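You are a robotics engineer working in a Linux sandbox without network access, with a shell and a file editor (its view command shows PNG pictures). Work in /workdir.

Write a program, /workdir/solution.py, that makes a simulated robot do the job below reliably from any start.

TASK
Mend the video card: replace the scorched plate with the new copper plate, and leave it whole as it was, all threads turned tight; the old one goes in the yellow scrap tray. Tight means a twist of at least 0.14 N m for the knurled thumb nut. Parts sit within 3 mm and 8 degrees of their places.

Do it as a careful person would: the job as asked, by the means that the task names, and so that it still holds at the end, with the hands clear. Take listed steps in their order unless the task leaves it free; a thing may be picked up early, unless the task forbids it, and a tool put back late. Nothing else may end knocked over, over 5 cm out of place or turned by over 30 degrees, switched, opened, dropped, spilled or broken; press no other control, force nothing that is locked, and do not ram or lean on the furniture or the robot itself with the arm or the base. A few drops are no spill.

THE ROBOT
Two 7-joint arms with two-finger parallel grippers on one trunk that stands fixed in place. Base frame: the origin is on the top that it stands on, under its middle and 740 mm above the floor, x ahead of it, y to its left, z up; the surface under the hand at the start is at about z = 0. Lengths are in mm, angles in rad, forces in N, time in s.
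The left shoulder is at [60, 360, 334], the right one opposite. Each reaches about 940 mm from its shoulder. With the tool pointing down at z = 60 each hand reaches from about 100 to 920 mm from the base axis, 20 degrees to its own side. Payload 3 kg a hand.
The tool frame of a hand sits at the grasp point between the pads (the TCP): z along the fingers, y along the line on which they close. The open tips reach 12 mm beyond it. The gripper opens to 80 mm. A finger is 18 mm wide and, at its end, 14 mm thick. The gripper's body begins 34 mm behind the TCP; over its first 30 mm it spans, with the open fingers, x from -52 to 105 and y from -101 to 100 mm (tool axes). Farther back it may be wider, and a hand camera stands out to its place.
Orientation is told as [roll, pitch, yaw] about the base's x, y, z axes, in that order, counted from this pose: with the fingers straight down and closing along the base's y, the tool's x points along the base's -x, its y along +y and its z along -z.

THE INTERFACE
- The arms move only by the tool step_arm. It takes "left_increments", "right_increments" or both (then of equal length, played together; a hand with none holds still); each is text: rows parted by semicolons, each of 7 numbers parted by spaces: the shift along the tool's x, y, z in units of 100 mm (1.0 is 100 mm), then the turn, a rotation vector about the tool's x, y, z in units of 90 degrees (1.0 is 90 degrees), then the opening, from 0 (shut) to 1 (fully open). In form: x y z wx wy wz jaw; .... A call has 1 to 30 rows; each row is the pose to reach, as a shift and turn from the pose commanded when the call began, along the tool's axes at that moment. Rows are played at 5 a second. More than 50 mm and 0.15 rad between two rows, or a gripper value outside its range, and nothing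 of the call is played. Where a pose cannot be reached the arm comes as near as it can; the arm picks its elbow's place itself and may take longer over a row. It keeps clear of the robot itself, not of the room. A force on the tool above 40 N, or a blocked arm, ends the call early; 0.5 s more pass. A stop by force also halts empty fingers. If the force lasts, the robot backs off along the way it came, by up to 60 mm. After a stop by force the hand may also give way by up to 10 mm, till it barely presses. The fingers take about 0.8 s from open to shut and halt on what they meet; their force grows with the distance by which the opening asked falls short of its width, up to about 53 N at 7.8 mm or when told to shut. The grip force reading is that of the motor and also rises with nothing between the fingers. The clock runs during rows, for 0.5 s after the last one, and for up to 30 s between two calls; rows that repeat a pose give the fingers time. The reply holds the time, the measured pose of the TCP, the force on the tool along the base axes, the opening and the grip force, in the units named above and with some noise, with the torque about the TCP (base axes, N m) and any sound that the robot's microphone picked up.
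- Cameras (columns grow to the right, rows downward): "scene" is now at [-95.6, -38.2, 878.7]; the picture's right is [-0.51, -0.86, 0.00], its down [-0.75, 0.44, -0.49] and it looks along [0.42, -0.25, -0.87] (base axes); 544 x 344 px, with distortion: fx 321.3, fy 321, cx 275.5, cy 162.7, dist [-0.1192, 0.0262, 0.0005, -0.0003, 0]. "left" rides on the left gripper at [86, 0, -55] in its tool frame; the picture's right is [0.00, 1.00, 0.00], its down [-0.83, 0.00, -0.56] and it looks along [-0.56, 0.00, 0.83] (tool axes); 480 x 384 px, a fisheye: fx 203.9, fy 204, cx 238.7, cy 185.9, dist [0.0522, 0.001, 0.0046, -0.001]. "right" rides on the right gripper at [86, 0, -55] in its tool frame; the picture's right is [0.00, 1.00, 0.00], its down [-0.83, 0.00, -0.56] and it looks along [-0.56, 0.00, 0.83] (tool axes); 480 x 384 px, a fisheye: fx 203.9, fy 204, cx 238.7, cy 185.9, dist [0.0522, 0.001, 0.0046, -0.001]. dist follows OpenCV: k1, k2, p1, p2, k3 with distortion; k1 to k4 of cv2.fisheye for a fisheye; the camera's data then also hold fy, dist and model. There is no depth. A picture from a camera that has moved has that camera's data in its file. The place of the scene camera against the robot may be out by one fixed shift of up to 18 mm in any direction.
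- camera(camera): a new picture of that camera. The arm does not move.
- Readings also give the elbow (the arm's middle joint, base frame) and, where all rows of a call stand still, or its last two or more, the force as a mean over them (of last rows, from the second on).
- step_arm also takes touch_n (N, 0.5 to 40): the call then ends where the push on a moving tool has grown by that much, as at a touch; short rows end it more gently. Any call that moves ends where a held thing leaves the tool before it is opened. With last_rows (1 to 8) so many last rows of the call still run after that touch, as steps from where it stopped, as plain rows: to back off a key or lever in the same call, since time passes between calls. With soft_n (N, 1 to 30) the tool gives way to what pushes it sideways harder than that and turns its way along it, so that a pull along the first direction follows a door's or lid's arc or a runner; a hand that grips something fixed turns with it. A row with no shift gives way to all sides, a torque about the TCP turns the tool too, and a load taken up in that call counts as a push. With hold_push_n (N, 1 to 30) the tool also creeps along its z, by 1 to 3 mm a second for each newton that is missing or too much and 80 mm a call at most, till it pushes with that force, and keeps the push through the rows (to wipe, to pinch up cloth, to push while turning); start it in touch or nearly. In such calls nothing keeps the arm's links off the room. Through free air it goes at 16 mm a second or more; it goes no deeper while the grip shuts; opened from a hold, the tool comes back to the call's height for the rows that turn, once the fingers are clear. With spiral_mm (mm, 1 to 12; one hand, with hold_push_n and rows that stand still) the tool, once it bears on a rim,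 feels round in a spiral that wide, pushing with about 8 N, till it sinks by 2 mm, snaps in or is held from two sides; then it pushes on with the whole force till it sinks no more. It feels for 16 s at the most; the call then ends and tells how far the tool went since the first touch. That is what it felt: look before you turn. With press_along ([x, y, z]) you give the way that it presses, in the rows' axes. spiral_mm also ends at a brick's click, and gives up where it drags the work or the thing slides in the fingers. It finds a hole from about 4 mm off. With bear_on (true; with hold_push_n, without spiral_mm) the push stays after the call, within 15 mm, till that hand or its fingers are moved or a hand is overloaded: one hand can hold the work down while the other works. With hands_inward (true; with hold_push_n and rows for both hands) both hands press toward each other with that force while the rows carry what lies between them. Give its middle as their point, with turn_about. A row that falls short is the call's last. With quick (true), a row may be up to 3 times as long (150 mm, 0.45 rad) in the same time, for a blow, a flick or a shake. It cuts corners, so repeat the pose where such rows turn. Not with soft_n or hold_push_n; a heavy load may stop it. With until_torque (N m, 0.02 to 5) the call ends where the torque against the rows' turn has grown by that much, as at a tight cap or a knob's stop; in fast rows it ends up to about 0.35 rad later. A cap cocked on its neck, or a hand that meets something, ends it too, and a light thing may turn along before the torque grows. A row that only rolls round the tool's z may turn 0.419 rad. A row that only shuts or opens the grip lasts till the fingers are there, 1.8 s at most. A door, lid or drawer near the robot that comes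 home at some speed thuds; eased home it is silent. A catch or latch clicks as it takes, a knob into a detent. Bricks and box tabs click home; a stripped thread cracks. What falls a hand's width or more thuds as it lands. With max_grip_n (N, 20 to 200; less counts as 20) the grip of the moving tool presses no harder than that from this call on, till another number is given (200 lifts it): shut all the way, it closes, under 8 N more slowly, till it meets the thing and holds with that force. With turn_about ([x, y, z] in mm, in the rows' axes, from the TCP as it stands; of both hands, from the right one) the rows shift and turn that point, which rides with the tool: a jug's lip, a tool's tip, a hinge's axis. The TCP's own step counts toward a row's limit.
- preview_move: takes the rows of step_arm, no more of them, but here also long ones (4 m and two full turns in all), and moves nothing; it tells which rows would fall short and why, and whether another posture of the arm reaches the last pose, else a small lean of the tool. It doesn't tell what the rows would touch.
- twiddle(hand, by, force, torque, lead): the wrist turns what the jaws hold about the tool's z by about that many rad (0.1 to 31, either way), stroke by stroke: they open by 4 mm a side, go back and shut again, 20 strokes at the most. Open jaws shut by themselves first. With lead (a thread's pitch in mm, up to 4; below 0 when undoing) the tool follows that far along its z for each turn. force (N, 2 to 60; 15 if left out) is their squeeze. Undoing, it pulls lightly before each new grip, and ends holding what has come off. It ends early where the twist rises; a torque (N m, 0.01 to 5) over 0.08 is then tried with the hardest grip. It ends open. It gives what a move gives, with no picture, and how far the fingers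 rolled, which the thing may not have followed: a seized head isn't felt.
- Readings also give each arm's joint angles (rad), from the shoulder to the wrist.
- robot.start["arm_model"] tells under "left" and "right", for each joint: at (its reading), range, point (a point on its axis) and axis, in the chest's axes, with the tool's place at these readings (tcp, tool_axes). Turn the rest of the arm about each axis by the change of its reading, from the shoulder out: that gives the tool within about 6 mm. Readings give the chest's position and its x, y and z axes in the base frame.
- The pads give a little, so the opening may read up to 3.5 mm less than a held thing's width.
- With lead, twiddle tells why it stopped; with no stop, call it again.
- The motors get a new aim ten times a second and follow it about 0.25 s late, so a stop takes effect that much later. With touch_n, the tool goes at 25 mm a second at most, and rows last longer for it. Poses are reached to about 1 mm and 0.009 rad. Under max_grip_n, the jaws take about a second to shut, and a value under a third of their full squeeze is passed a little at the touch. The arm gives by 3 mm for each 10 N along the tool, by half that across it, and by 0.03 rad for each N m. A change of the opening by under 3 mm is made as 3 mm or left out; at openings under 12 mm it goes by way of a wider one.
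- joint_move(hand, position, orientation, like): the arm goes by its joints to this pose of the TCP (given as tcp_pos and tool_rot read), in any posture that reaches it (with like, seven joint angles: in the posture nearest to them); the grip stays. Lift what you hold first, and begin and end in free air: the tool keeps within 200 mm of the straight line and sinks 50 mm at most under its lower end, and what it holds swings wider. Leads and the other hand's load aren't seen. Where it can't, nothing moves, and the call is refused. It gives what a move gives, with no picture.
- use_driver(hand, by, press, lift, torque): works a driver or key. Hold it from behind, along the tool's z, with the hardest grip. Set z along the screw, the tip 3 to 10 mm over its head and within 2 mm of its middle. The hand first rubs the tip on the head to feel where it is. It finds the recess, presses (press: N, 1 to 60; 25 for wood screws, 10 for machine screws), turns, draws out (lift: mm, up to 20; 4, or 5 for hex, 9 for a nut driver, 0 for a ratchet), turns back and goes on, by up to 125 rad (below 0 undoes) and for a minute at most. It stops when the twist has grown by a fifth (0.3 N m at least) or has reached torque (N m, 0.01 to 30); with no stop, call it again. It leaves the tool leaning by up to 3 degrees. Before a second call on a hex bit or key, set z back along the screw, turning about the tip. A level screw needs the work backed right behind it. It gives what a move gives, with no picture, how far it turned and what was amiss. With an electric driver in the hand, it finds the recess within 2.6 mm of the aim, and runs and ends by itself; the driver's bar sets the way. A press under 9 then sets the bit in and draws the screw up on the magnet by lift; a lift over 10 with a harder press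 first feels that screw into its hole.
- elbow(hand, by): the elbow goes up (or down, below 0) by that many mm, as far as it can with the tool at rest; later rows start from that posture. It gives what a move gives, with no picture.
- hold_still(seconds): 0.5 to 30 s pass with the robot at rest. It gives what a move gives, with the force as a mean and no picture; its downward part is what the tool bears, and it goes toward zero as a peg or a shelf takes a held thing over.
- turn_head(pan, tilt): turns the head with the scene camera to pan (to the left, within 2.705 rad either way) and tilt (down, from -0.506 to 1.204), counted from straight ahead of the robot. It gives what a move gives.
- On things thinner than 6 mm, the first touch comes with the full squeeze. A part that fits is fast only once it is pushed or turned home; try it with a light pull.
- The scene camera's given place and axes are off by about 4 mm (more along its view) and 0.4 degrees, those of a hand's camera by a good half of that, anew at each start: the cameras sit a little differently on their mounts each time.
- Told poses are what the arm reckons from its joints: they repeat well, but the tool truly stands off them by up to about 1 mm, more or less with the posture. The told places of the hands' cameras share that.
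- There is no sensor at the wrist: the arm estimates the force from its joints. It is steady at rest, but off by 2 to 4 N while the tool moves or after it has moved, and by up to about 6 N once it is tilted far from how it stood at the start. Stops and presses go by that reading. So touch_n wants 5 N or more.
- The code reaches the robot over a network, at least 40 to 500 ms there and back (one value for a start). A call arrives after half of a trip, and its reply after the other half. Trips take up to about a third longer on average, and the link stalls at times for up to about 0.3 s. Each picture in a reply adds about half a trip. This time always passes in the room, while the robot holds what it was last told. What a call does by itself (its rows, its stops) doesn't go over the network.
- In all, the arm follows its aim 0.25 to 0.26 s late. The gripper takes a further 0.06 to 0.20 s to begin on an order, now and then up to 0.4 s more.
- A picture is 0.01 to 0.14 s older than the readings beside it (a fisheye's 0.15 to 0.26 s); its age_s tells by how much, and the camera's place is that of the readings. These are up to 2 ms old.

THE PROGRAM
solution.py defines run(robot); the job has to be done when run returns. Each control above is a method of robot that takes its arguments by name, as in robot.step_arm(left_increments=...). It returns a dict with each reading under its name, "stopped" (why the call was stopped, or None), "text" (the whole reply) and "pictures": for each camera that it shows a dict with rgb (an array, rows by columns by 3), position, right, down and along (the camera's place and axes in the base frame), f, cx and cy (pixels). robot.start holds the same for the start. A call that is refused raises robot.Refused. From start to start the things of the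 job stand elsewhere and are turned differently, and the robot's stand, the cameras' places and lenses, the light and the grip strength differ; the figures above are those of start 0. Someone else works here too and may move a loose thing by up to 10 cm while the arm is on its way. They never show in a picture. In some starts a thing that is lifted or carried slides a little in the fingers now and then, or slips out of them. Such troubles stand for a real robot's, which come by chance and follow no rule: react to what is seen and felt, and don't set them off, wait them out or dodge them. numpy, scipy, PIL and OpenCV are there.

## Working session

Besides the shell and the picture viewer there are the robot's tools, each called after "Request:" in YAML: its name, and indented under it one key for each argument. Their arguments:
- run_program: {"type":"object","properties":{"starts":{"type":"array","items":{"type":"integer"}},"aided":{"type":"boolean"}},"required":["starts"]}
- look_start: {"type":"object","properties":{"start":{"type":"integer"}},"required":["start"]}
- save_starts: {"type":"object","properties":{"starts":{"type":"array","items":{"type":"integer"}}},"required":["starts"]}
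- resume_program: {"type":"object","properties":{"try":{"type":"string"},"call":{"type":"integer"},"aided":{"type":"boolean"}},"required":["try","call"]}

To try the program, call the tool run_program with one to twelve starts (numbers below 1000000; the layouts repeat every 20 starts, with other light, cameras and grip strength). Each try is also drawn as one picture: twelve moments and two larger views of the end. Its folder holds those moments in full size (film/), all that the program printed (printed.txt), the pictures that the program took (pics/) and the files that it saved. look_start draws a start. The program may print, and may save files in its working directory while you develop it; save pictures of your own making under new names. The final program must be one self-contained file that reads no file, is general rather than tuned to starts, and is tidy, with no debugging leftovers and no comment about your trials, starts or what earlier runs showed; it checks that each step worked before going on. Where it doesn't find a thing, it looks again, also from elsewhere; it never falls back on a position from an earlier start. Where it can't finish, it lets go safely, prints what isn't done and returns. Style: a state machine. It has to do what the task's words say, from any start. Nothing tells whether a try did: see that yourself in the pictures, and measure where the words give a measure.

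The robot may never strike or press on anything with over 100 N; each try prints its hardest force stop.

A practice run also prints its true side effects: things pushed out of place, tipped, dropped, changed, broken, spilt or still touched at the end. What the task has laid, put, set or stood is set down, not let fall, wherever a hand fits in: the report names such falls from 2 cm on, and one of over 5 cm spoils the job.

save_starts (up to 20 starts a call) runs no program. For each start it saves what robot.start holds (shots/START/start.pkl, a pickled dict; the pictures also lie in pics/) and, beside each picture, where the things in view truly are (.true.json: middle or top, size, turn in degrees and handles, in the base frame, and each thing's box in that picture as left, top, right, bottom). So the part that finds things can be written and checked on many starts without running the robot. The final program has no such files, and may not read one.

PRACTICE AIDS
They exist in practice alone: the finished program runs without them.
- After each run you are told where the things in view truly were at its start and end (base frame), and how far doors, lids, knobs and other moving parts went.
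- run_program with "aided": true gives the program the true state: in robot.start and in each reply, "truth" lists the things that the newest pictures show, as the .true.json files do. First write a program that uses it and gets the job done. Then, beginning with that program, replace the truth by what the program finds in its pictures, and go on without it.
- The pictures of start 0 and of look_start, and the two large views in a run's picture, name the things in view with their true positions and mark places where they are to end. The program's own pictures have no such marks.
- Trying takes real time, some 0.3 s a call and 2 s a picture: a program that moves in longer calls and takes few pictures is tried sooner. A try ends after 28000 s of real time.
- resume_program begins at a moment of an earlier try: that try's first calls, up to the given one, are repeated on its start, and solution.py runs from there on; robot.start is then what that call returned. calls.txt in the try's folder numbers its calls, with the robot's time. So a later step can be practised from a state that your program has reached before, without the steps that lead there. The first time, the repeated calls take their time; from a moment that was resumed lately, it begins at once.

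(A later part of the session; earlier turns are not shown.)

```bash
cd /workdir && sed -n 1,330p src/70_job.py
```

```text
# ----------------------------------------------------------------------------- the job

MOST_TROUBLES_IN_A_STEP = 12
MOST_TROUBLES = 30
MOST_TURNS = 14
TIGHT_TWIST = 0.2
TURNING_GRIP = 32
HARDEST_TURNING_GRIP = 40
LONGEST_SLIDE = 15.0
QUARTER_TURN_COST = 15.0
ELBOW_ROOM = 110.0
ROLLING_RANGE = 90.0


class State(enum.Enum):
    SURVEY = 'find the card, the tray and the copper plate'
    UNDO_NUT = 'undo the thumb nuts'
    PARK_NUT = 'take the thumb nuts off'
    PARK_COOLER = 'take the shroud and the heat sink off'
    SCRAP_OLD_PLATE = 'put the scorched plate in the tray'
    FIT_NEW_PLATE = 'fit the copper plate'
    SEAT_COOLER = 'put the heat sink and the shroud back'
    SET_NUT = 'put the thumb nuts back'
    TIGHTEN_NUT = 'turn the thumb nuts tight'
    INSPECT = 'check the card'
    RECOVER = 'put things right after a trouble'
    RIGHT_SHROUD = 'roll the fallen shroud back onto its feet'
    REFIT_FANS = 'see that the fans sit in the heat sink'
    DONE = 'done'


PUTTING_STATES = (State.SCRAP_OLD_PLATE, State.FIT_NEW_PLATE, State.SEAT_COOLER, State.SET_NUT)


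class Job:
    """The state machine. A state's method does one step and checks it; what is known then gives the next state."""

    def __init__(self, robot):
        self.robot, self.room = robot, Room()
        self.arms = {hand: Arm(robot, hand, self.room) for hand in SIDE}
        self.hand = Handling(self.arms['right'], self.room)
        self.card, self.views = None, []
        self.shroud = Part('shroud', self.room, SHROUD, TIPPED_SHROUD, OVERTURNED_SHROUD)
        self.sink = Part('heat sink', self.room, SINK)
        self.old_plate = Part('scorched plate', self.room, OLD_PLATE)
        self.new_plate = Part('copper plate', self.room, NEW_PLATE)
        self.tray = Part('tray', self.room, TRAY)
        self.nuts = [Part(name, self.room, NUT, LYING_NUT) for name in ('first nut', 'second nut')]
        self.fans = [Part(name, self.room, FAN) for name in ('first fan', 'second fan')]
        self.surveyed = self.inspected = self.sink_jolted = False
        self.step, self.part = State.SURVEY, None
        self.trouble, self.troubles, self.moved = None, [], None

    @property
    def arm(self):
        return self.hand.arm

    def on_card(self, z, along=0.0):
        return self.card @ level(along, 0, z)

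    def is_on_stud(self, nut):
        return nut is not self.hand.carried and nut.is_at(shifted(nut.home, z=2), 8)

    def next_step(self):
        """The step of the job that comes next, and the part that it deals with."""
        if not self.surveyed:
            return State.SURVEY, None
        if not self.new_plate.fitted:
            for nut in self.nuts:
                if not nut.is_parked():
                    return (State.UNDO_NUT if self.is_on_stud(nut) else State.PARK_NUT), nut
            for part in (self.shroud, self.sink):
                if not part.is_parked():
                    return State.PARK_COOLER, part
            if not self.old_plate.fitted:
                return State.SCRAP_OLD_PLATE, self.old_plate
            return State.FIT_NEW_PLATE, self.new_plate
        for part in (self.sink, self.shroud):
            if not part.fitted:
                return State.SEAT_COOLER, part
        for nut in reversed(self.nuts):
            if not nut.tight:
                return (State.TIGHTEN_NUT if self.is_on_stud(nut) else State.SET_NUT), nut
        return (State.DONE if self.inspected else State.INSPECT), None

    def next_state(self):
        """What a fall has upset is put right before the next step."""
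        if self.shroud.kind is not SHROUD:
            return State.RIGHT_SHROUD
        return State.REFIT_FANS if self.sink_jolted and tilt_of(self.sink.place) < 0.04 else self.step

    def troubles_in_step(self):
        return self.troubles.count((self.step, self.part))

    def run(self):
        state = self.step
        while state is not State.DONE:
            self.hand.variety = 4.0 * self.troubles_in_step()
            try:
                getattr(self, state.name.lower())()
            except (Trouble, self.robot.Refused) as trouble:
                print(f'Trouble at "{state.value}": {trouble}.')
                self.troubles.append((self.step, self.part))
                if self.troubles_in_step() > MOST_TROUBLES_IN_A_STEP or len(self.troubles) > MOST_TROUBLES:
                    break
                self.trouble, state = trouble, State.RECOVER
            else:
                self.step, self.part = self.next_step()
                state = self.next_state()
        self.let_go()
        steps = list(State)
        left = [later.value for later in steps[steps.index(self.step):steps.index(State.RECOVER)]]
        print('Not done: ' + '; '.join(left) + '.' if left else 'The card is mended.')

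    def let_go(self):
        """Sets down what the hand may still hold, and takes the hand away."""
        hand, arm = self.hand, self.arm
        with contextlib.suppress(Trouble, self.robot.Refused):
            if hand.carried is not None:
                self.lay_aside(self.parking_spots(hand.carried))
        with contextlib.suppress(Trouble, self.robot.Refused):
            if hand.carried is not None:
                arm.lower(arm.aim[2, 3] - 12, 6)
                hand.release()
            hand.open_fingers()
            arm.stand_by()

    # ---- finding things

    def use(self, hand):
        """Makes one arm the working one, with the other out of its way."""
        self.arms[other(hand)].stand_by()
        self.hand.arm = self.arms[hand]

    def head_views(self):
        yield View(self.robot.camera(camera='scene')['pictures']['scene'])
        for arm in self.arms.values():
            arm.stand_by()
        for pan, tilt in ((0, 1.2), (-0.9, 1.1), (0.9, 1.1), (0, 0.8), (-1.8, 1.1), (1.8, 1.1)):
            self.robot.turn_head(pan=pan, tilt=tilt)
            yield View(self.robot.camera(camera='scene')['pictures']['scene'])

    def calibrate(self, views, place):
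        """Corrects the working camera's mount from views of the shroud; gives that one's pose, or None."""
        place, quality, shift = fit_outline(views, SHROUD, redness, place, calibrate=True)
        if quality < 0.7:
            return None
        self.arm.lens_shift = shift
        return place

    def calibrate_closely(self, views):
        """Adds views from near to those from high up; gives the shroud's pose as the near ones show it."""
        near = self.hand.look_round(self.shroud.place[:3, 3], TRAVEL_HEIGHT + 5)
        place = self.calibrate(views + near, self.shroud.place)
        if place is None:
            raise Trouble('the shroud does not show clearly')
        self.arm.calibrated = True
        return fit_outline(near, SHROUD, redness, place, reach=4.0)[0]

    def change_hands(self, part):
        """Lets the other arm go on if it can reach a part."""
        hand, room = self.arm.hand, self.room_at_rest()
        ways = (way_up(other(hand), part.place @ grip)[::-1] for _, grip in part.kind.grips + part.kind.spare_grips)
        if not any(room.can_reach(other(hand), way) for way in ways):
            return
        self.use(other(hand))
        try:
            if not self.arm.calibrated:
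                self.calibrate_closely(self.hand.look_round(self.shroud.place[:3, 3], OVERVIEW_HEIGHT))
        except Trouble:
            self.use(hand)

    def overview(self, hand, spot):
        """Looks down on a spot with one hand; gives the card's pose if it lies there."""
        self.use(hand)
        self.views = self.hand.look_round(spot, OVERVIEW_HEIGHT)
        for guess in list(SHROUD.guesses(self.views, spot, SHROUD_TOP, 200)):
            place = self.calibrate(self.views, guess)
            if place is not None:
                return at_height(place, 0)
        return None

    def find_card(self):
        for head_view in self.head_views():
            for spot in red_patches(head_view)[:1]:
                card = self.overview(min(SIDE, key=lambda hand: norm(spot - shoulder(hand))), spot)
                if card is not None:
                    return card
        raise Trouble('the card is not to be seen')

    def room_at_rest(self):
        """The room with nothing low on the table and the arms out of each other's way."""
        room = copy.copy(self.room)
        room.low, room.joints = {}, {side: REST for side in SIDE}
        return room

    def ease(self, hand):
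        """How well an arm reaches the places of the job."""
        room = self.room_at_rest()
        parts = [self.sink, self.new_plate, self.old_plate, *self.nuts]
        reached = [np.mean([room.can_stand(hand, part.place @ grip) for _, grip in part.kind.grips]) for part in parts]
        reached.append(np.mean([room.can_stand(hand, self.tray.place @ grip) for _, grip in OLD_PLATE.grips]))
        return float(np.log(np.array(reached) + 0.001).sum()) + (0.5 if hand == self.arm.hand else 0.0)

    def note_card(self, card):
        self.card = card
        self.room.work = carry(card, (40, -100, 0))[:2]
        self.room.low.update(card_solids(card))
        self.shroud.begin_at(self.on_card(SHROUD_TOP))
        self.sink.begin_at(self.on_card(FAN_TOP))
        self.old_plate.begin_at(self.on_card(SEAT_TOP))
        self.hand.pocket = self.old_plate.home
        for nut, end in zip(self.nuts, (1, -1)):
            nut.begin_at(self.on_card(NUT_TOP, end * STUD_SPACING))

    def may_lie_at(self, part, kind, place):
        """Whether a part could rest on something there, and no twin of it does."""
        points = carry(place, kind.body)
        under = max(solid.top * (solid.ground_distance(points).min() < 3) for solid in self.room.pieces(part.name))
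        twins = [twin for twin in self.nuts + self.fans if twin.kinds == part.kinds and twin is not part]
        return -5 < points[:, 2].min() < under + 8 and not any(twin.is_at(place, 18) for twin in twins)

    def sightings(self, part, views, near, reach):
        """The kinds and poses in which views show a part round a pose, the likeliest first.

        It is taken to lie flat at a height that is known unless another pose fits clearly better.
        """
        def fitted(kind, start, spread, doubt):
            place, quality = kind.fit(views, start, spread)
            return doubt + 0.1 * gap(place, near)[0] / reach - quality, quality, kind, place

        def distinct(fits):
            fits = cheapest_first(fits)
            return [fit for i, fit in enumerate(fits) if all(gap(fit[3], better[3])[0] > 30 for better in fits[:i])]

        def plausible(fits):
            return [fit for fit in fits if fit[1] > fit[2].sure and self.may_lie_at(part, *fit[2:])]

        fits = []
        for kind in part.kinds:
            starts = [level(*near[:3, 3], yaw_of(near))] + [part.home] * int(gap(part.home, near)[0] < reach + 40)
            for z in {round(near[2, 3]), kind.size[2], kind.size[2] + BOARD_TOP, round(part.home[2, 3])}:
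                starts += kind.guesses(views, near[:3, 3], z, reach)
            fits += [fitted(kind, start, LYING_FLAT, 0.0) for start in starts]
            fits += [fitted(kind, start, LEVEL_ANYWHERE, 0.05) for start in starts]
        for kind in part.kinds[::-1] * 2:
            if not any(fit[1] > CLEAR_FIT - 0.05 for fit in plausible(fits)):
                rough = distinct(fit for fit in fits if fit[2] is kind and fit[1] > 0.15)[:3]
                fits += [fitted(kind, fit[3] @ rest, ANY_POSE, 0.12) for fit in rough for rest in kind.rests]
        return [fit[2:] for fit in distinct(plausible(fits))]

    def likely_places(self, part):
        """Where a part was last, then where it shows from high up."""
        yield part.place
        for centre in (part.place, self.card):
            views = self.hand.look_round(centre[:2, 3], OVERVIEW_HEIGHT)
            yield from [place for _, place in self.sightings(part, views, part.place, 400)[:3]]

    def locate(self, part):
        """Looks for a part till it shows from near. On its stud or on the table, that tells more than the views do."""
        for near in self.likely_places(part):
            views = self.hand.look_round(near[:2, 3], 150)
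            for kind, found in self.sightings(part, views, near, 70)[:1]:
                ways = [way for _, way in any_way_round(kind, [(0, found)])]
                place = min(ways, key=lambda way: gap(way, part.place)[1])
                flat = level(*place[:3, 3], yaw_of(place))
                over_table = all(piece.ground_distance(place[:3, 3]) > 0 for piece in self.room.pieces(part.name))
                if kind is NUT and norm(place[:2, 3] - part.home[:2, 3]) < 4:
                    place = at_height(part.home, np.clip(place[2, 3], NUT_TOP, NUT_LOOSE_TOP))
                elif over_table and place[2, 3] < kind.size[2] + 4 and tilt_of(place) < (0.04 if kind.is_long else 0.1):
                    place = kind.fit(views, at_height(flat, kind.size[2]))[0]
                elif tilt_of(place) < 0.04:
                    place = flat
                elif kind is LYING_NUT:
                    place = unrolled(place)
                part.kind = kind
                part.put(place)
                return
        raise Trouble(f'the {part.name} is not to be seen')

    def stray_fans(self):
        """Looks at the heat sink, in which the fans lie loose; gives those that are out of their places."""
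        self.locate(self.sink)
        for fan, end in zip(self.fans, (-1, 1)):
            fan.place = fan.home = self.sink.place @ level(end * FAN_SPACING, 0)
        for fan in self.fans:
            self.locate(fan)
            if fan.is_at(fan.home, 3):
                del self.room.low[fan.name]
        return [fan for fan in self.fans if fan.name in self.room.low]

    def share_of_nooks(self, spots):
        """How much of the ground round spots is too narrow for the hand; a nut that rolls there is lost."""
        round_them = spots[:, None] + circle(0, ROLLING_RANGE, 16)[:, :3] * (1, 1, 0) + (0, 0, 90)
        return np.clip(1.5 - self.room.tall_slack(round_them[..., None, :], 0) / 50, 0, 1).mean(-1)

    def parking_spots(self, part):
        """Free places on the table for a part, as (cost, pose)."""
        step, kind = 5, part.kind
        offsets = np.arange(-510, 511, step)
        ground = carry(self.card, grid(offsets, offsets))
        free = (np.nan_to_num(colour_at(self.views, bare, ground)).max(0) > 0.5).astype(np.uint8)
        free = cv2.distanceTransform(cv2.morphologyEx(free, cv2.MORPH_CLOSE, np.ones((5, 5))), cv2.DIST_L2, 5) * step
        for solid in [solid for name, solid in self.room.low.items() if name != part.name] + self.room.tall:
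            free = np.minimum(free, solid.ground_distance(ground))
        cells = np.argwhere(norm(ground - self.card[:3, 3], axis=-1)[::3, ::3] < 400) * 3
        where = ground[cells[:, 0], cells[:, 1]]
        reach = norm((where - shoulder(self.arm.hand))[:, :2], axis=-1)
        effort = (norm(where - part.place[:3, 3], axis=-1) / 30 + np.maximum(np.abs(reach - 430) - 170, 0) / 8
                  + np.maximum(ELBOW_ROOM - self.room.tall_slack(where[:, None] + (0, 0, 90), 0), 0) / 5)
        if part in self.nuts:
            effort += 50 * self.share_of_nooks(where)
        spots = []
        for yaw in np.arange(0, max(kind.period, 0.1), math.pi / 6):
            under = cells[:, None] + np.round(carry(level(0, 0, 0, yaw), kind.underside)[:, 1::-1] / step).astype(int)
            least = free[under[..., 0], under[..., 1]].min(-1)
            cost = np.where(least < 25, np.inf, effort + np.maximum(60 - least, 0) / 4)
            for _ in range(9 if kind.period else 16):
                best = cost.argmin()
                if np.isfinite(cost[best]):
                    spots.append((cost[best], level(*where[best, :2], kind.size[2], yaw_of(self.card) + yaw)))
                    cost[norm(where - where[best], axis=-1) < 55] = np.inf
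        if not spots:
            raise Trouble('there is no free place on the table')
        cheapest = min(cost for cost, _ in spots)
        return any_way_round(kind, [(cost - cheapest, spot) for cost, spot in spots])

    def seats(self, part):
        """The poses in which a part is where it has to end, as (cost, pose)."""
        if part is self.old_plate:
```

```bash
cd /workdir && sed -n 331,600p src/70_job.py
```

```text
            floor = at_height(self.tray.place, TRAY_FLOOR + OLD_PLATE.size[2])
            return any_way_round(OLD_PLATE, [(0, floor), (2, floor @ level(0, 0, 0, math.pi / 4))])
        if part is self.new_plate:
            ways = any_way_round(NEW_PLATE, [(0, self.old_plate.home)])
            return [(QUARTER_TURN_COST * (gap(seat, part.home)[1] > math.pi / 4), seat) for _, seat in ways]
        if part in self.nuts:
            seats = any_way_round(NUT, [(0, at_height(part.home, NUT_LOOSE_TOP))])
            return [(cost, seat @ KNOB_IN_NUT) for cost, seat in seats] if part.kind is LYING_NUT else seats
        return [(0, part.home)]

    # ---- the states

    def survey(self):
        self.room.work = None
        for arm in self.arms.values():
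            arm.rise(OVERVIEW_HEIGHT + 20)
        card = self.find_card()
        tray = TRAY.find(self.views, card[:3, 3], TRAY.size[2], 450)
        plate = NEW_PLATE.find(self.views, card[:3, 3], HOLDER_TOP, 420)
        if tray is None or plate is None:
            raise Trouble('the tray or the copper plate is not to be seen')
        if (inv(card) @ tray)[1, 3] < 0:
            card = card @ level(0, 0, 0, math.pi)
        leaflet = find_leaflet(self.views, card)
        if leaflet is None:
            raise Trouble('the leaflet is not to be seen')
        self.room.tall = leaflet_solids(leaflet)
        self.tray.begin_at(tray)
        self.new_plate.begin_at(plate)
        self.room.low['holder'] = holder_solid(self.views, plate)
        self.note_card(card)
        best = max(SIDE, key=self.ease)
        if best != self.arm.hand and self.overview(best, card[:3, 3]) is None:
            raise Trouble('the other hand does not see the card')
        self.note_card(at_height(self.calibrate_closely(self.views), 0))
        self.surveyed = True

    def undo_nut(self):
        """Ends with the nut in the hand, so that it can't catch in its thread again."""
        hand, arm, nut = self.hand, self.arm, self.part
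        grip, stroke = hand.take_up_turning(nut, -1)
        start = arm.aim
        for _ in np.arange(0, MOST_TURNS, -stroke / (2 * math.pi)):
            squeeze = FULL_GRIP if nut.place[2, 3] < NUT_TOP + THREAD_PITCH else TURNING_GRIP
            start, whole = hand.turn(nut, start, stroke, squeeze)
            if whole and nut.place[2, 3] > NUT_LOOSE_TOP - 1:
                gripped, z = arm.aim, arm.tool[2, 3]
                if arm.move(shifted(gripped, z=5), speed=5, rest=1, touch_n=12) and arm.tool[2, 3] - z > 3:
                    nut.put(arm.tool @ inv(grip))
                    hand.take_hold(nut, grip)
                    return
                arm.move(gripped)
            hand.wind_back(start, stroke)
        raise Trouble('the nut does not come off')

    def lay_aside(self, spots):
        """Sets the held part down on the table and looks where it lies."""
        hand, part = self.hand, self.hand.carried
        spot = hand.bring(spots)
        hand.set_down(spot)
        part.put(level(*part.place[:2, 3], spot[2, 3], yaw_of(part.place)))
        hand.confirm(part, 12)
        part.put(part.place)

    def keep_spot_for(self, part):
        """Marks the place where a part of the cooler is likely to be put once what lies on it is off."""
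        room, low = self.room, self.room.low
        over = [self.shroud, part] + [nut for nut in self.nuts if not nut.is_parked()]
        room.low = {name: solid for name, solid in low.items() if name not in [upper.name for upper in over]}
        try:
            plans = room.plans(self.arm.hand, self.hand.skims(part, part.kind.grips, self.parking_spots(part)), 2)
        finally:
            room.low = low
        if plans:
            room.low['kept for the ' + part.name] = Box(plans[0][2][1], part.kind.size, ())

    def park(self, part, suits=lambda spot: True):
        for later in (self.sink, self.shroud):
            is_due = not (later is part or later.is_parked() or later.fitted)
            if is_due and 'kept for the ' + later.name not in self.room.low:
                self.keep_spot_for(later)
        self.room.low.pop('kept for the ' + part.name, None)
        spots = [(cost, spot) for cost, spot in self.parking_spots(part) if suits(spot)]
        if self.hand.carried is None:
            self.hand.fetch(part, spots, spare=True)
        self.lay_aside(spots)

    def park_nut(self):
        self.park(self.part)

    def park_cooler(self):
        self.park(self.part)

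    def scrap_old_plate(self):
        hand, plate = self.hand, self.old_plate
        hand.fetch(plate, self.seats(plate))
        spot = hand.bring(self.seats(plate))
        hand.confirm(self.tray, 12)
        hand.set_down(spot)
        plate.put(at_height(plate.place, spot[2, 3]))
        hand.confirm(plate, 15)
        plate.fitted = True

    def bring_over_seat(self, part):
        """Fetches a part and brings it over one of its seats, which it gives.

        A long part that has slid in the fingers shows well how it sits and is aimed anew; a small one is gripped anew.
        """
        hand, seats = self.hand, self.seats(part)
        slid = hand.fetch(part, seats)
        for _ in range(4):
            if slid > (LONGEST_SLIDE if part.kind.is_long else FIRM_HOLD):
                raise Trouble(f'the {part.name} slid in the fingers')
            seat = hand.bring(seats)
            slid = hand.slide()
            if slid <= FIRM_HOLD:
                return seat
        raise Trouble(f'the {part.name} keeps sliding in the fingers')

    def check_seated(self, part, seat, within=3.0):
        part.put(seat)
        self.hand.confirm(part, within)
        part.fitted = True

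    def as_seen(self, view, seat):
        """A seat on the bare card, shifted to where a view shows that."""
        card, quality, _ = fit_outline([view], BARE_CARD, any_colour, self.card, KNOWN_PLACE, 4.0)
        return shifted(seat, *(card - self.card)[:2, 3]) if quality > BARE_CARD.sure else seat

    def fit_new_plate(self):
        """The pocket leaves little play, so plate and card are taken from one view, whose errors then cancel."""
        hand, plate = self.hand, self.new_plate
        seat = self.bring_over_seat(plate)
        view = self.arm.look()
        seen = NEW_PLATE.fit_held(view, plate.place)[0]
        hand.held = inv(view.tool) @ shifted(plate.place, *(seen - plate.place)[:2, 3])
        hand.insert(self.as_seen(view, seat), 3, 1.5)
        hand.release()
        self.check_seated(plate, self.as_seen(self.arm.look(), seat), 2.2)

    def seat_cooler(self):
        part = self.part
        seat = self.bring_over_seat(part)
        self.hand.insert(seat, STUD_TOP - (seat[2, 3] - part.kind.size[2]), 2.0)
        self.hand.release()
        self.check_seated(part, seat)

    def set_nut(self):
        """A soft grip lets the nut give if it catches on its stud."""
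        nut = self.part
        seat = self.bring_over_seat(nut)
        self.hand.insert(seat, STUD_TOP + NUT.size[2] - NUT_LOOSE_TOP, 3.5, SOFT_GRIP)
        self.hand.release()
        if nut.kind is LYING_NUT:
            nut.kind = NUT
            nut.put(seat @ inv(KNOB_IN_NUT))
            self.locate(nut)
        else:
            self.check_seated(nut, seat)

    def tighten_nut(self):
        """Runs a nut down its thread and on, till it stands fast against a twist that is enough.

        The pads slip round the nut well before its thread would strip.
        """
        hand, nut = self.hand, self.part
        _, stroke = hand.take_up_turning(nut, 1)
        start, squeeze = self.arm.aim, TURNING_GRIP
        for _ in np.arange(0, MOST_TURNS, stroke / (2 * math.pi)):
            start, _ = hand.turn(nut, start, stroke, TURNING_GRIP)
            hand.wind_back(start, stroke)
            if nut.place[2, 3] < NUT_TOP + 0.1:
                twist = hand.twist_withstood(start, min(stroke, 2 * FLAT_ANGLE), squeeze)
                if twist > TIGHT_TWIST:
                    print(f'The {nut.name} is tight with {twist:.2f} N m.')
                    nut.put(nut.home)
                    nut.tight = True
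                    return
                squeeze = min(squeeze + 4, HARDEST_TURNING_GRIP)
        raise Trouble('the nut does not come tight')

    def inspect(self):
        views = self.hand.look_round(self.card[:3, 3], TRAVEL_HEIGHT + 15)
        for part in (*self.nuts, self.shroud):
            place, quality = part.kind.fit(views, part.home, ANY_POSE)
            if quality < part.kind.sure or (np.abs(place - part.home)[:3, 3] > (4.5, 4.5, 2.5)).any():
                self.part, part.tight = part, False
                raise Trouble(f'the {part.name} does not sit as it did')
        for end in (-1, 1):
            hub = carry(self.on_card(FAN_TOP, end * FAN_SPACING), grid(*[np.linspace(-5.5, 5.5, 8)] * 2))
            if mean_of(colour_at(views, deep_blue, hub)) < 0.04:
                raise Trouble('a fan does not show under the shroud')
        self.inspected = True

    def work_round(self, part):
        """Where the arm has found no way with a part, it moves that to an easier place; next the other arm goes on."""
        if self.step in PUTTING_STATES and part is not self.moved:
            self.moved = part
            grips = self.hand.grips_for(part, self.seats(part))
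            self.park(part, lambda spot: any(self.hand.takes_easily(part, spot, grip) for grip in grips))
        else:
            self.moved = None
            self.change_hands(part)

    def lies_in_tray(self, part):
        corners = carry(inv(self.tray.place) @ part.place, part.kind.body)
        return np.abs(corners[:, :2]).max() < TRAY.size[0] / 2 and corners[:, 2].max() < 0

    def recover(self):
        hand, part = self.hand, self.part
        if hand.carried is not None:
            self.lay_aside(self.parking_spots(hand.carried))
        else:
            hand.open_fingers()
            self.sink_jolted |= part is self.sink
            if part is not None:
                self.locate(part)
        if part is self.old_plate:
            self.locate(self.tray)
            part.fitted = self.lies_in_tray(part)
        if part is not None and isinstance(self.trouble, NoWay):
            self.work_round(part)

    def right_shroud(self):
        hand, shroud, kind = self.hand, self.shroud, self.shroud.kind
        spots = [(cost, at_height(spot, 0) @ kind.righted) for cost, spot in self.parking_spots(shroud)]
        spots = any_way_round(kind, spots)
        if hand.fetch(shroud, spots, spare=True) > LONGEST_SLIDE:
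            raise Trouble('the shroud slid in the fingers')
        hand.set_down(hand.bring(spots))
        self.locate(shroud)
        if shroud.kinds.index(shroud.kind) >= shroud.kinds.index(kind):
            raise Trouble('the shroud rolled back')

    def refit_fans(self):
        self.part = None
        strays = self.stray_fans()
        for fan in strays:
            without_fan = np.delete(SINK.pieces, self.fans.index(fan), 0)
            self.part, self.room.low[self.sink.name] = fan, Box(self.sink.place, SINK.size, without_fan)
            self.hand.insert(self.bring_over_seat(fan), FAN_RECESS, 1.5)
            self.hand.release()
        if strays and self.stray_fans():
            raise Trouble('a fan does not sit in its place')
        self.sink_jolted = False


def any_way_round(kind, targets):
    return [(cost, target @ level(0, 0, 0, yaw)) for cost, target in targets for yaw in kind.same_looks()]


def run(robot):
    Job(robot).run()
```

```bash
cd /workdir && ls runs/049_start211/pics | wc -l && ls runs/049_start211/pics | tail -5 && wc -l runs/049_start211/calls.txt && cut -c1-150 runs/049_start211/calls.txt | sed -n '1,12p' && grep -n "spiral" runs/049_start211/calls.txt | cut -c1-200; cat dev/build.sh; cat dev/tail.py
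```

```text
374
989_right.png
996_right.json
996_right.png
999_right.json
999_right.png
1109 runs/049_start211/calls.txt
1 1.4 s step_arm
2 1.6 s camera
3 3.8 s joint_move
4 6.0 s joint_move
5 7.6 s joint_move
6 9.0 s joint_move
7 10.8 s joint_move
8 12.0 s joint_move
9 13.2 s joint_move
10 13.4 s preview_move
11 14.7 s step_arm
12 14.8 s camera
#!/bin/bash
# build.sh dev|final [extra files]
cd /workdir; mode=$1; shift
if [ $mode = final ]; then cat src/*.py > solution.py; else cat src/*.py dev/tail.py "$@" > solution.py; fi
python3 -m py_compile solution.py && wc -l solution.py


# ---- development tracing
import pickle, time, traceback
np.set_printoptions(linewidth=220, suppress=True, precision=2)
FITS, LOG, TR = [], [], open('trace.txt', 'w')
def rep(m): return np.r_[m[:3, 3], np.degrees(turn_of(m))].round(2)
def trace(*a): print(*a, file=TR, flush=True)
class Spy:
    def __init__(self, robot):
        self.r, self.start, self.Refused, self.n, self.clock, self.truth = robot, robot.start, robot.Refused, 0, 0, {}
        self.cpu = time.process_time()
    def __getattr__(self, name):
        f = getattr(self.r, name)
        def call(**k):
            self.n += 1
            if self.clock > TIME_CAP: raise SystemError('time cap')
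            t_before = self.clock + time.process_time() - self.cpu
            try: r = f(**k)
            except self.Refused as e:
                trace('   #%d' % self.n, name, 'REFUSED', np.array(k.get('like', [])), np.array(k.get('position', [])), str(e)[:200]); raise
            self.clock = r.get('clock', self.clock); self.cpu = time.process_time()
            T = r.get('truth') or []
            T = [t for t in (T if isinstance(T, list) else T['things']) if 'centre' in t]
            if name == 'camera':
                arm = JOB.arms.get(k['camera'])
                LOG.append(dict(n=self.n, cam=k['camera'], pic=r['pictures'][k['camera']], truth=T, state=STATE[0], tool=arm and arm.tool.copy(), width=arm and arm.width, shift=arm and arm.lens_shift.copy(), white=arm and np.median(arm.whites, 0)))
                trace('   #%d picture %d' % (self.n, len(LOG) - 1), '; '.join('%s %s y%s t%s' % (t['name'].split()[0] if 'plate' in t['name'] else t['name'].split()[-1], t['centre'], t['yaw'], t['tilt']) for t in T if any(w in t['name'] for w in WATCH[0])))
            elif name == 'preview_move':
                if 'short' in r['text']: trace('   #%d preview' % self.n, r['text'][:230])
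            else:
                h = k.get('hand') or ('left' if 'left_increments' in k else 'right')
                opt = {a: b for a, b in k.items() if 'incr' not in a and a not in ('hand', 'position', 'orientation', 'like', 'press_along')}
                rows = k.get(h + '_increments', '').count(';') + 1
                extra = ' | '.join(l for l in r['text'].split('\n') if not l.startswith(('left', 'right', 'chest', 'head', 'clock')))[:260]
                trace('   #%d t%.0f %s %s' % (self.n, self.clock, h[0], 'rows%d' % rows if name == 'step_arm' else name), opt or '', r[h + '_tcp_pos'], r[h + '_tool_rot'], 'F', r[h + '_force'], 'Mz', r[h + '_moment'][2], 'w', r[h + '_grip_width'], np.array(r[h + '_joint angles']), 'dev %.2f' % np.abs(np.array(k['like']) - r[h + '_joint angles']).max() if name == 'joint_move' else '', extra)
            return r
        return call
STATE, WATCH = [''], [()]
def wrap_method(cls, name, before=None, after=None):
    f = getattr(cls, name)
    def g(self, *a, **k):
        if before: before(self, *a, **k)
        t0 = time.process_time()
        r = f(self, *a, **k)
        if after: after(self, r, time.process_time() - t0, *a, **k)
        return r
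    setattr(cls, name, g)
for _s in State:
    if hasattr(Job, _s.name.lower()):
        def _b(self, _s=_s):
            STATE[0] = _s.name; trace('==', _s.name, self.part and self.part.name, self.arm.hand, 't%.0f' % self.robot.clock)
            if _s.name == 'RECOVER': return
            WATCH[0] = ('nut',) if 'NUT' in _s.name else ('shroud', 'sink', 'fan') if 'COOLER' in _s.name or 'FAN' in _s.name else ('shroud',) if 'SHROUD' in _s.name else ('scorched', 'tray') if 'OLD' in _s.name else ('copper',) if 'NEW' in _s.name else ()
        wrap_method(Job, _s.name.lower(), _b)
KINDS = {id(v): k for k, v in globals().items() if isinstance(v, Kind)}
wrap_method(Kind, 'fit', after=lambda s, r, t, views, place, *a, **k: (trace('  fit', KINDS[id(s)], len(views), rep(r[0]), 'q%.2f' % r[1], 'moved', rep(inv(place) @ r[0])), FITS.append((KINDS[id(s)], len(LOG), len(views), place, a, r))))
wrap_method(Room, 'plans', after=lambda s, r, t, *a, **k: trace('  plans', len(r), '%.1fs' % t, *([r[0][0], 'slack %.1f' % s.slack_along(a[0], [r[0][0]], r[0][1][:1] + densify(r[0][1], 30, 0.3))[0]] if r else [])))
wrap_method(Handling, 'slide', after=lambda s, r, t: trace('  slide %.2f' % r, rep(s.held)))
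wrap_method(Handling, 'insert', after=lambda s, r, t, target, *a: trace('  insert', True, 'over %.2f' % s.height_over(target), rep(inv(target) @ s.arm.tool @ s.held)))
wrap_method(Job, 'calibrate', after=lambda s, r, t, *a: trace('  calibrated', r is not None and rep(r), s.arm.lens_shift * [1, 1, 1, 1000, 1000, 1000]))
wrap_method(Job, 'ease', after=lambda s, r, t, h: trace('  ease', h, round(r, 1), '%.1fs' % t))
_leaf = find_leaflet
def find_leaflet(views, card):
    r = _leaf(views, card); trace('  leaflet', None if r is None else rep(r @ level(0, 96.5))); return r
_print = print
def print(*a, **k):
    _print(*a, **k)
    if 'file' not in k: _print('PRINT', *a, file=TR, flush=True)
def run(robot):
    global JOB
    spy = Spy(robot); JOB = Job(spy)
    try: JOB.run()
    except Exception:
        trace(traceback.format_exc()); _print(traceback.format_exc()[-600:])
    finally:
        pickle.dump(LOG, open('log.pkl', 'wb')); pickle.dump(FITS, open('fits.pkl', 'wb')); _print('end t%.0f calls %d' % (spy.clock, spy.n))
MOST_TROUBLES_IN_A_STEP = 8
TIME_CAP = 3000
```

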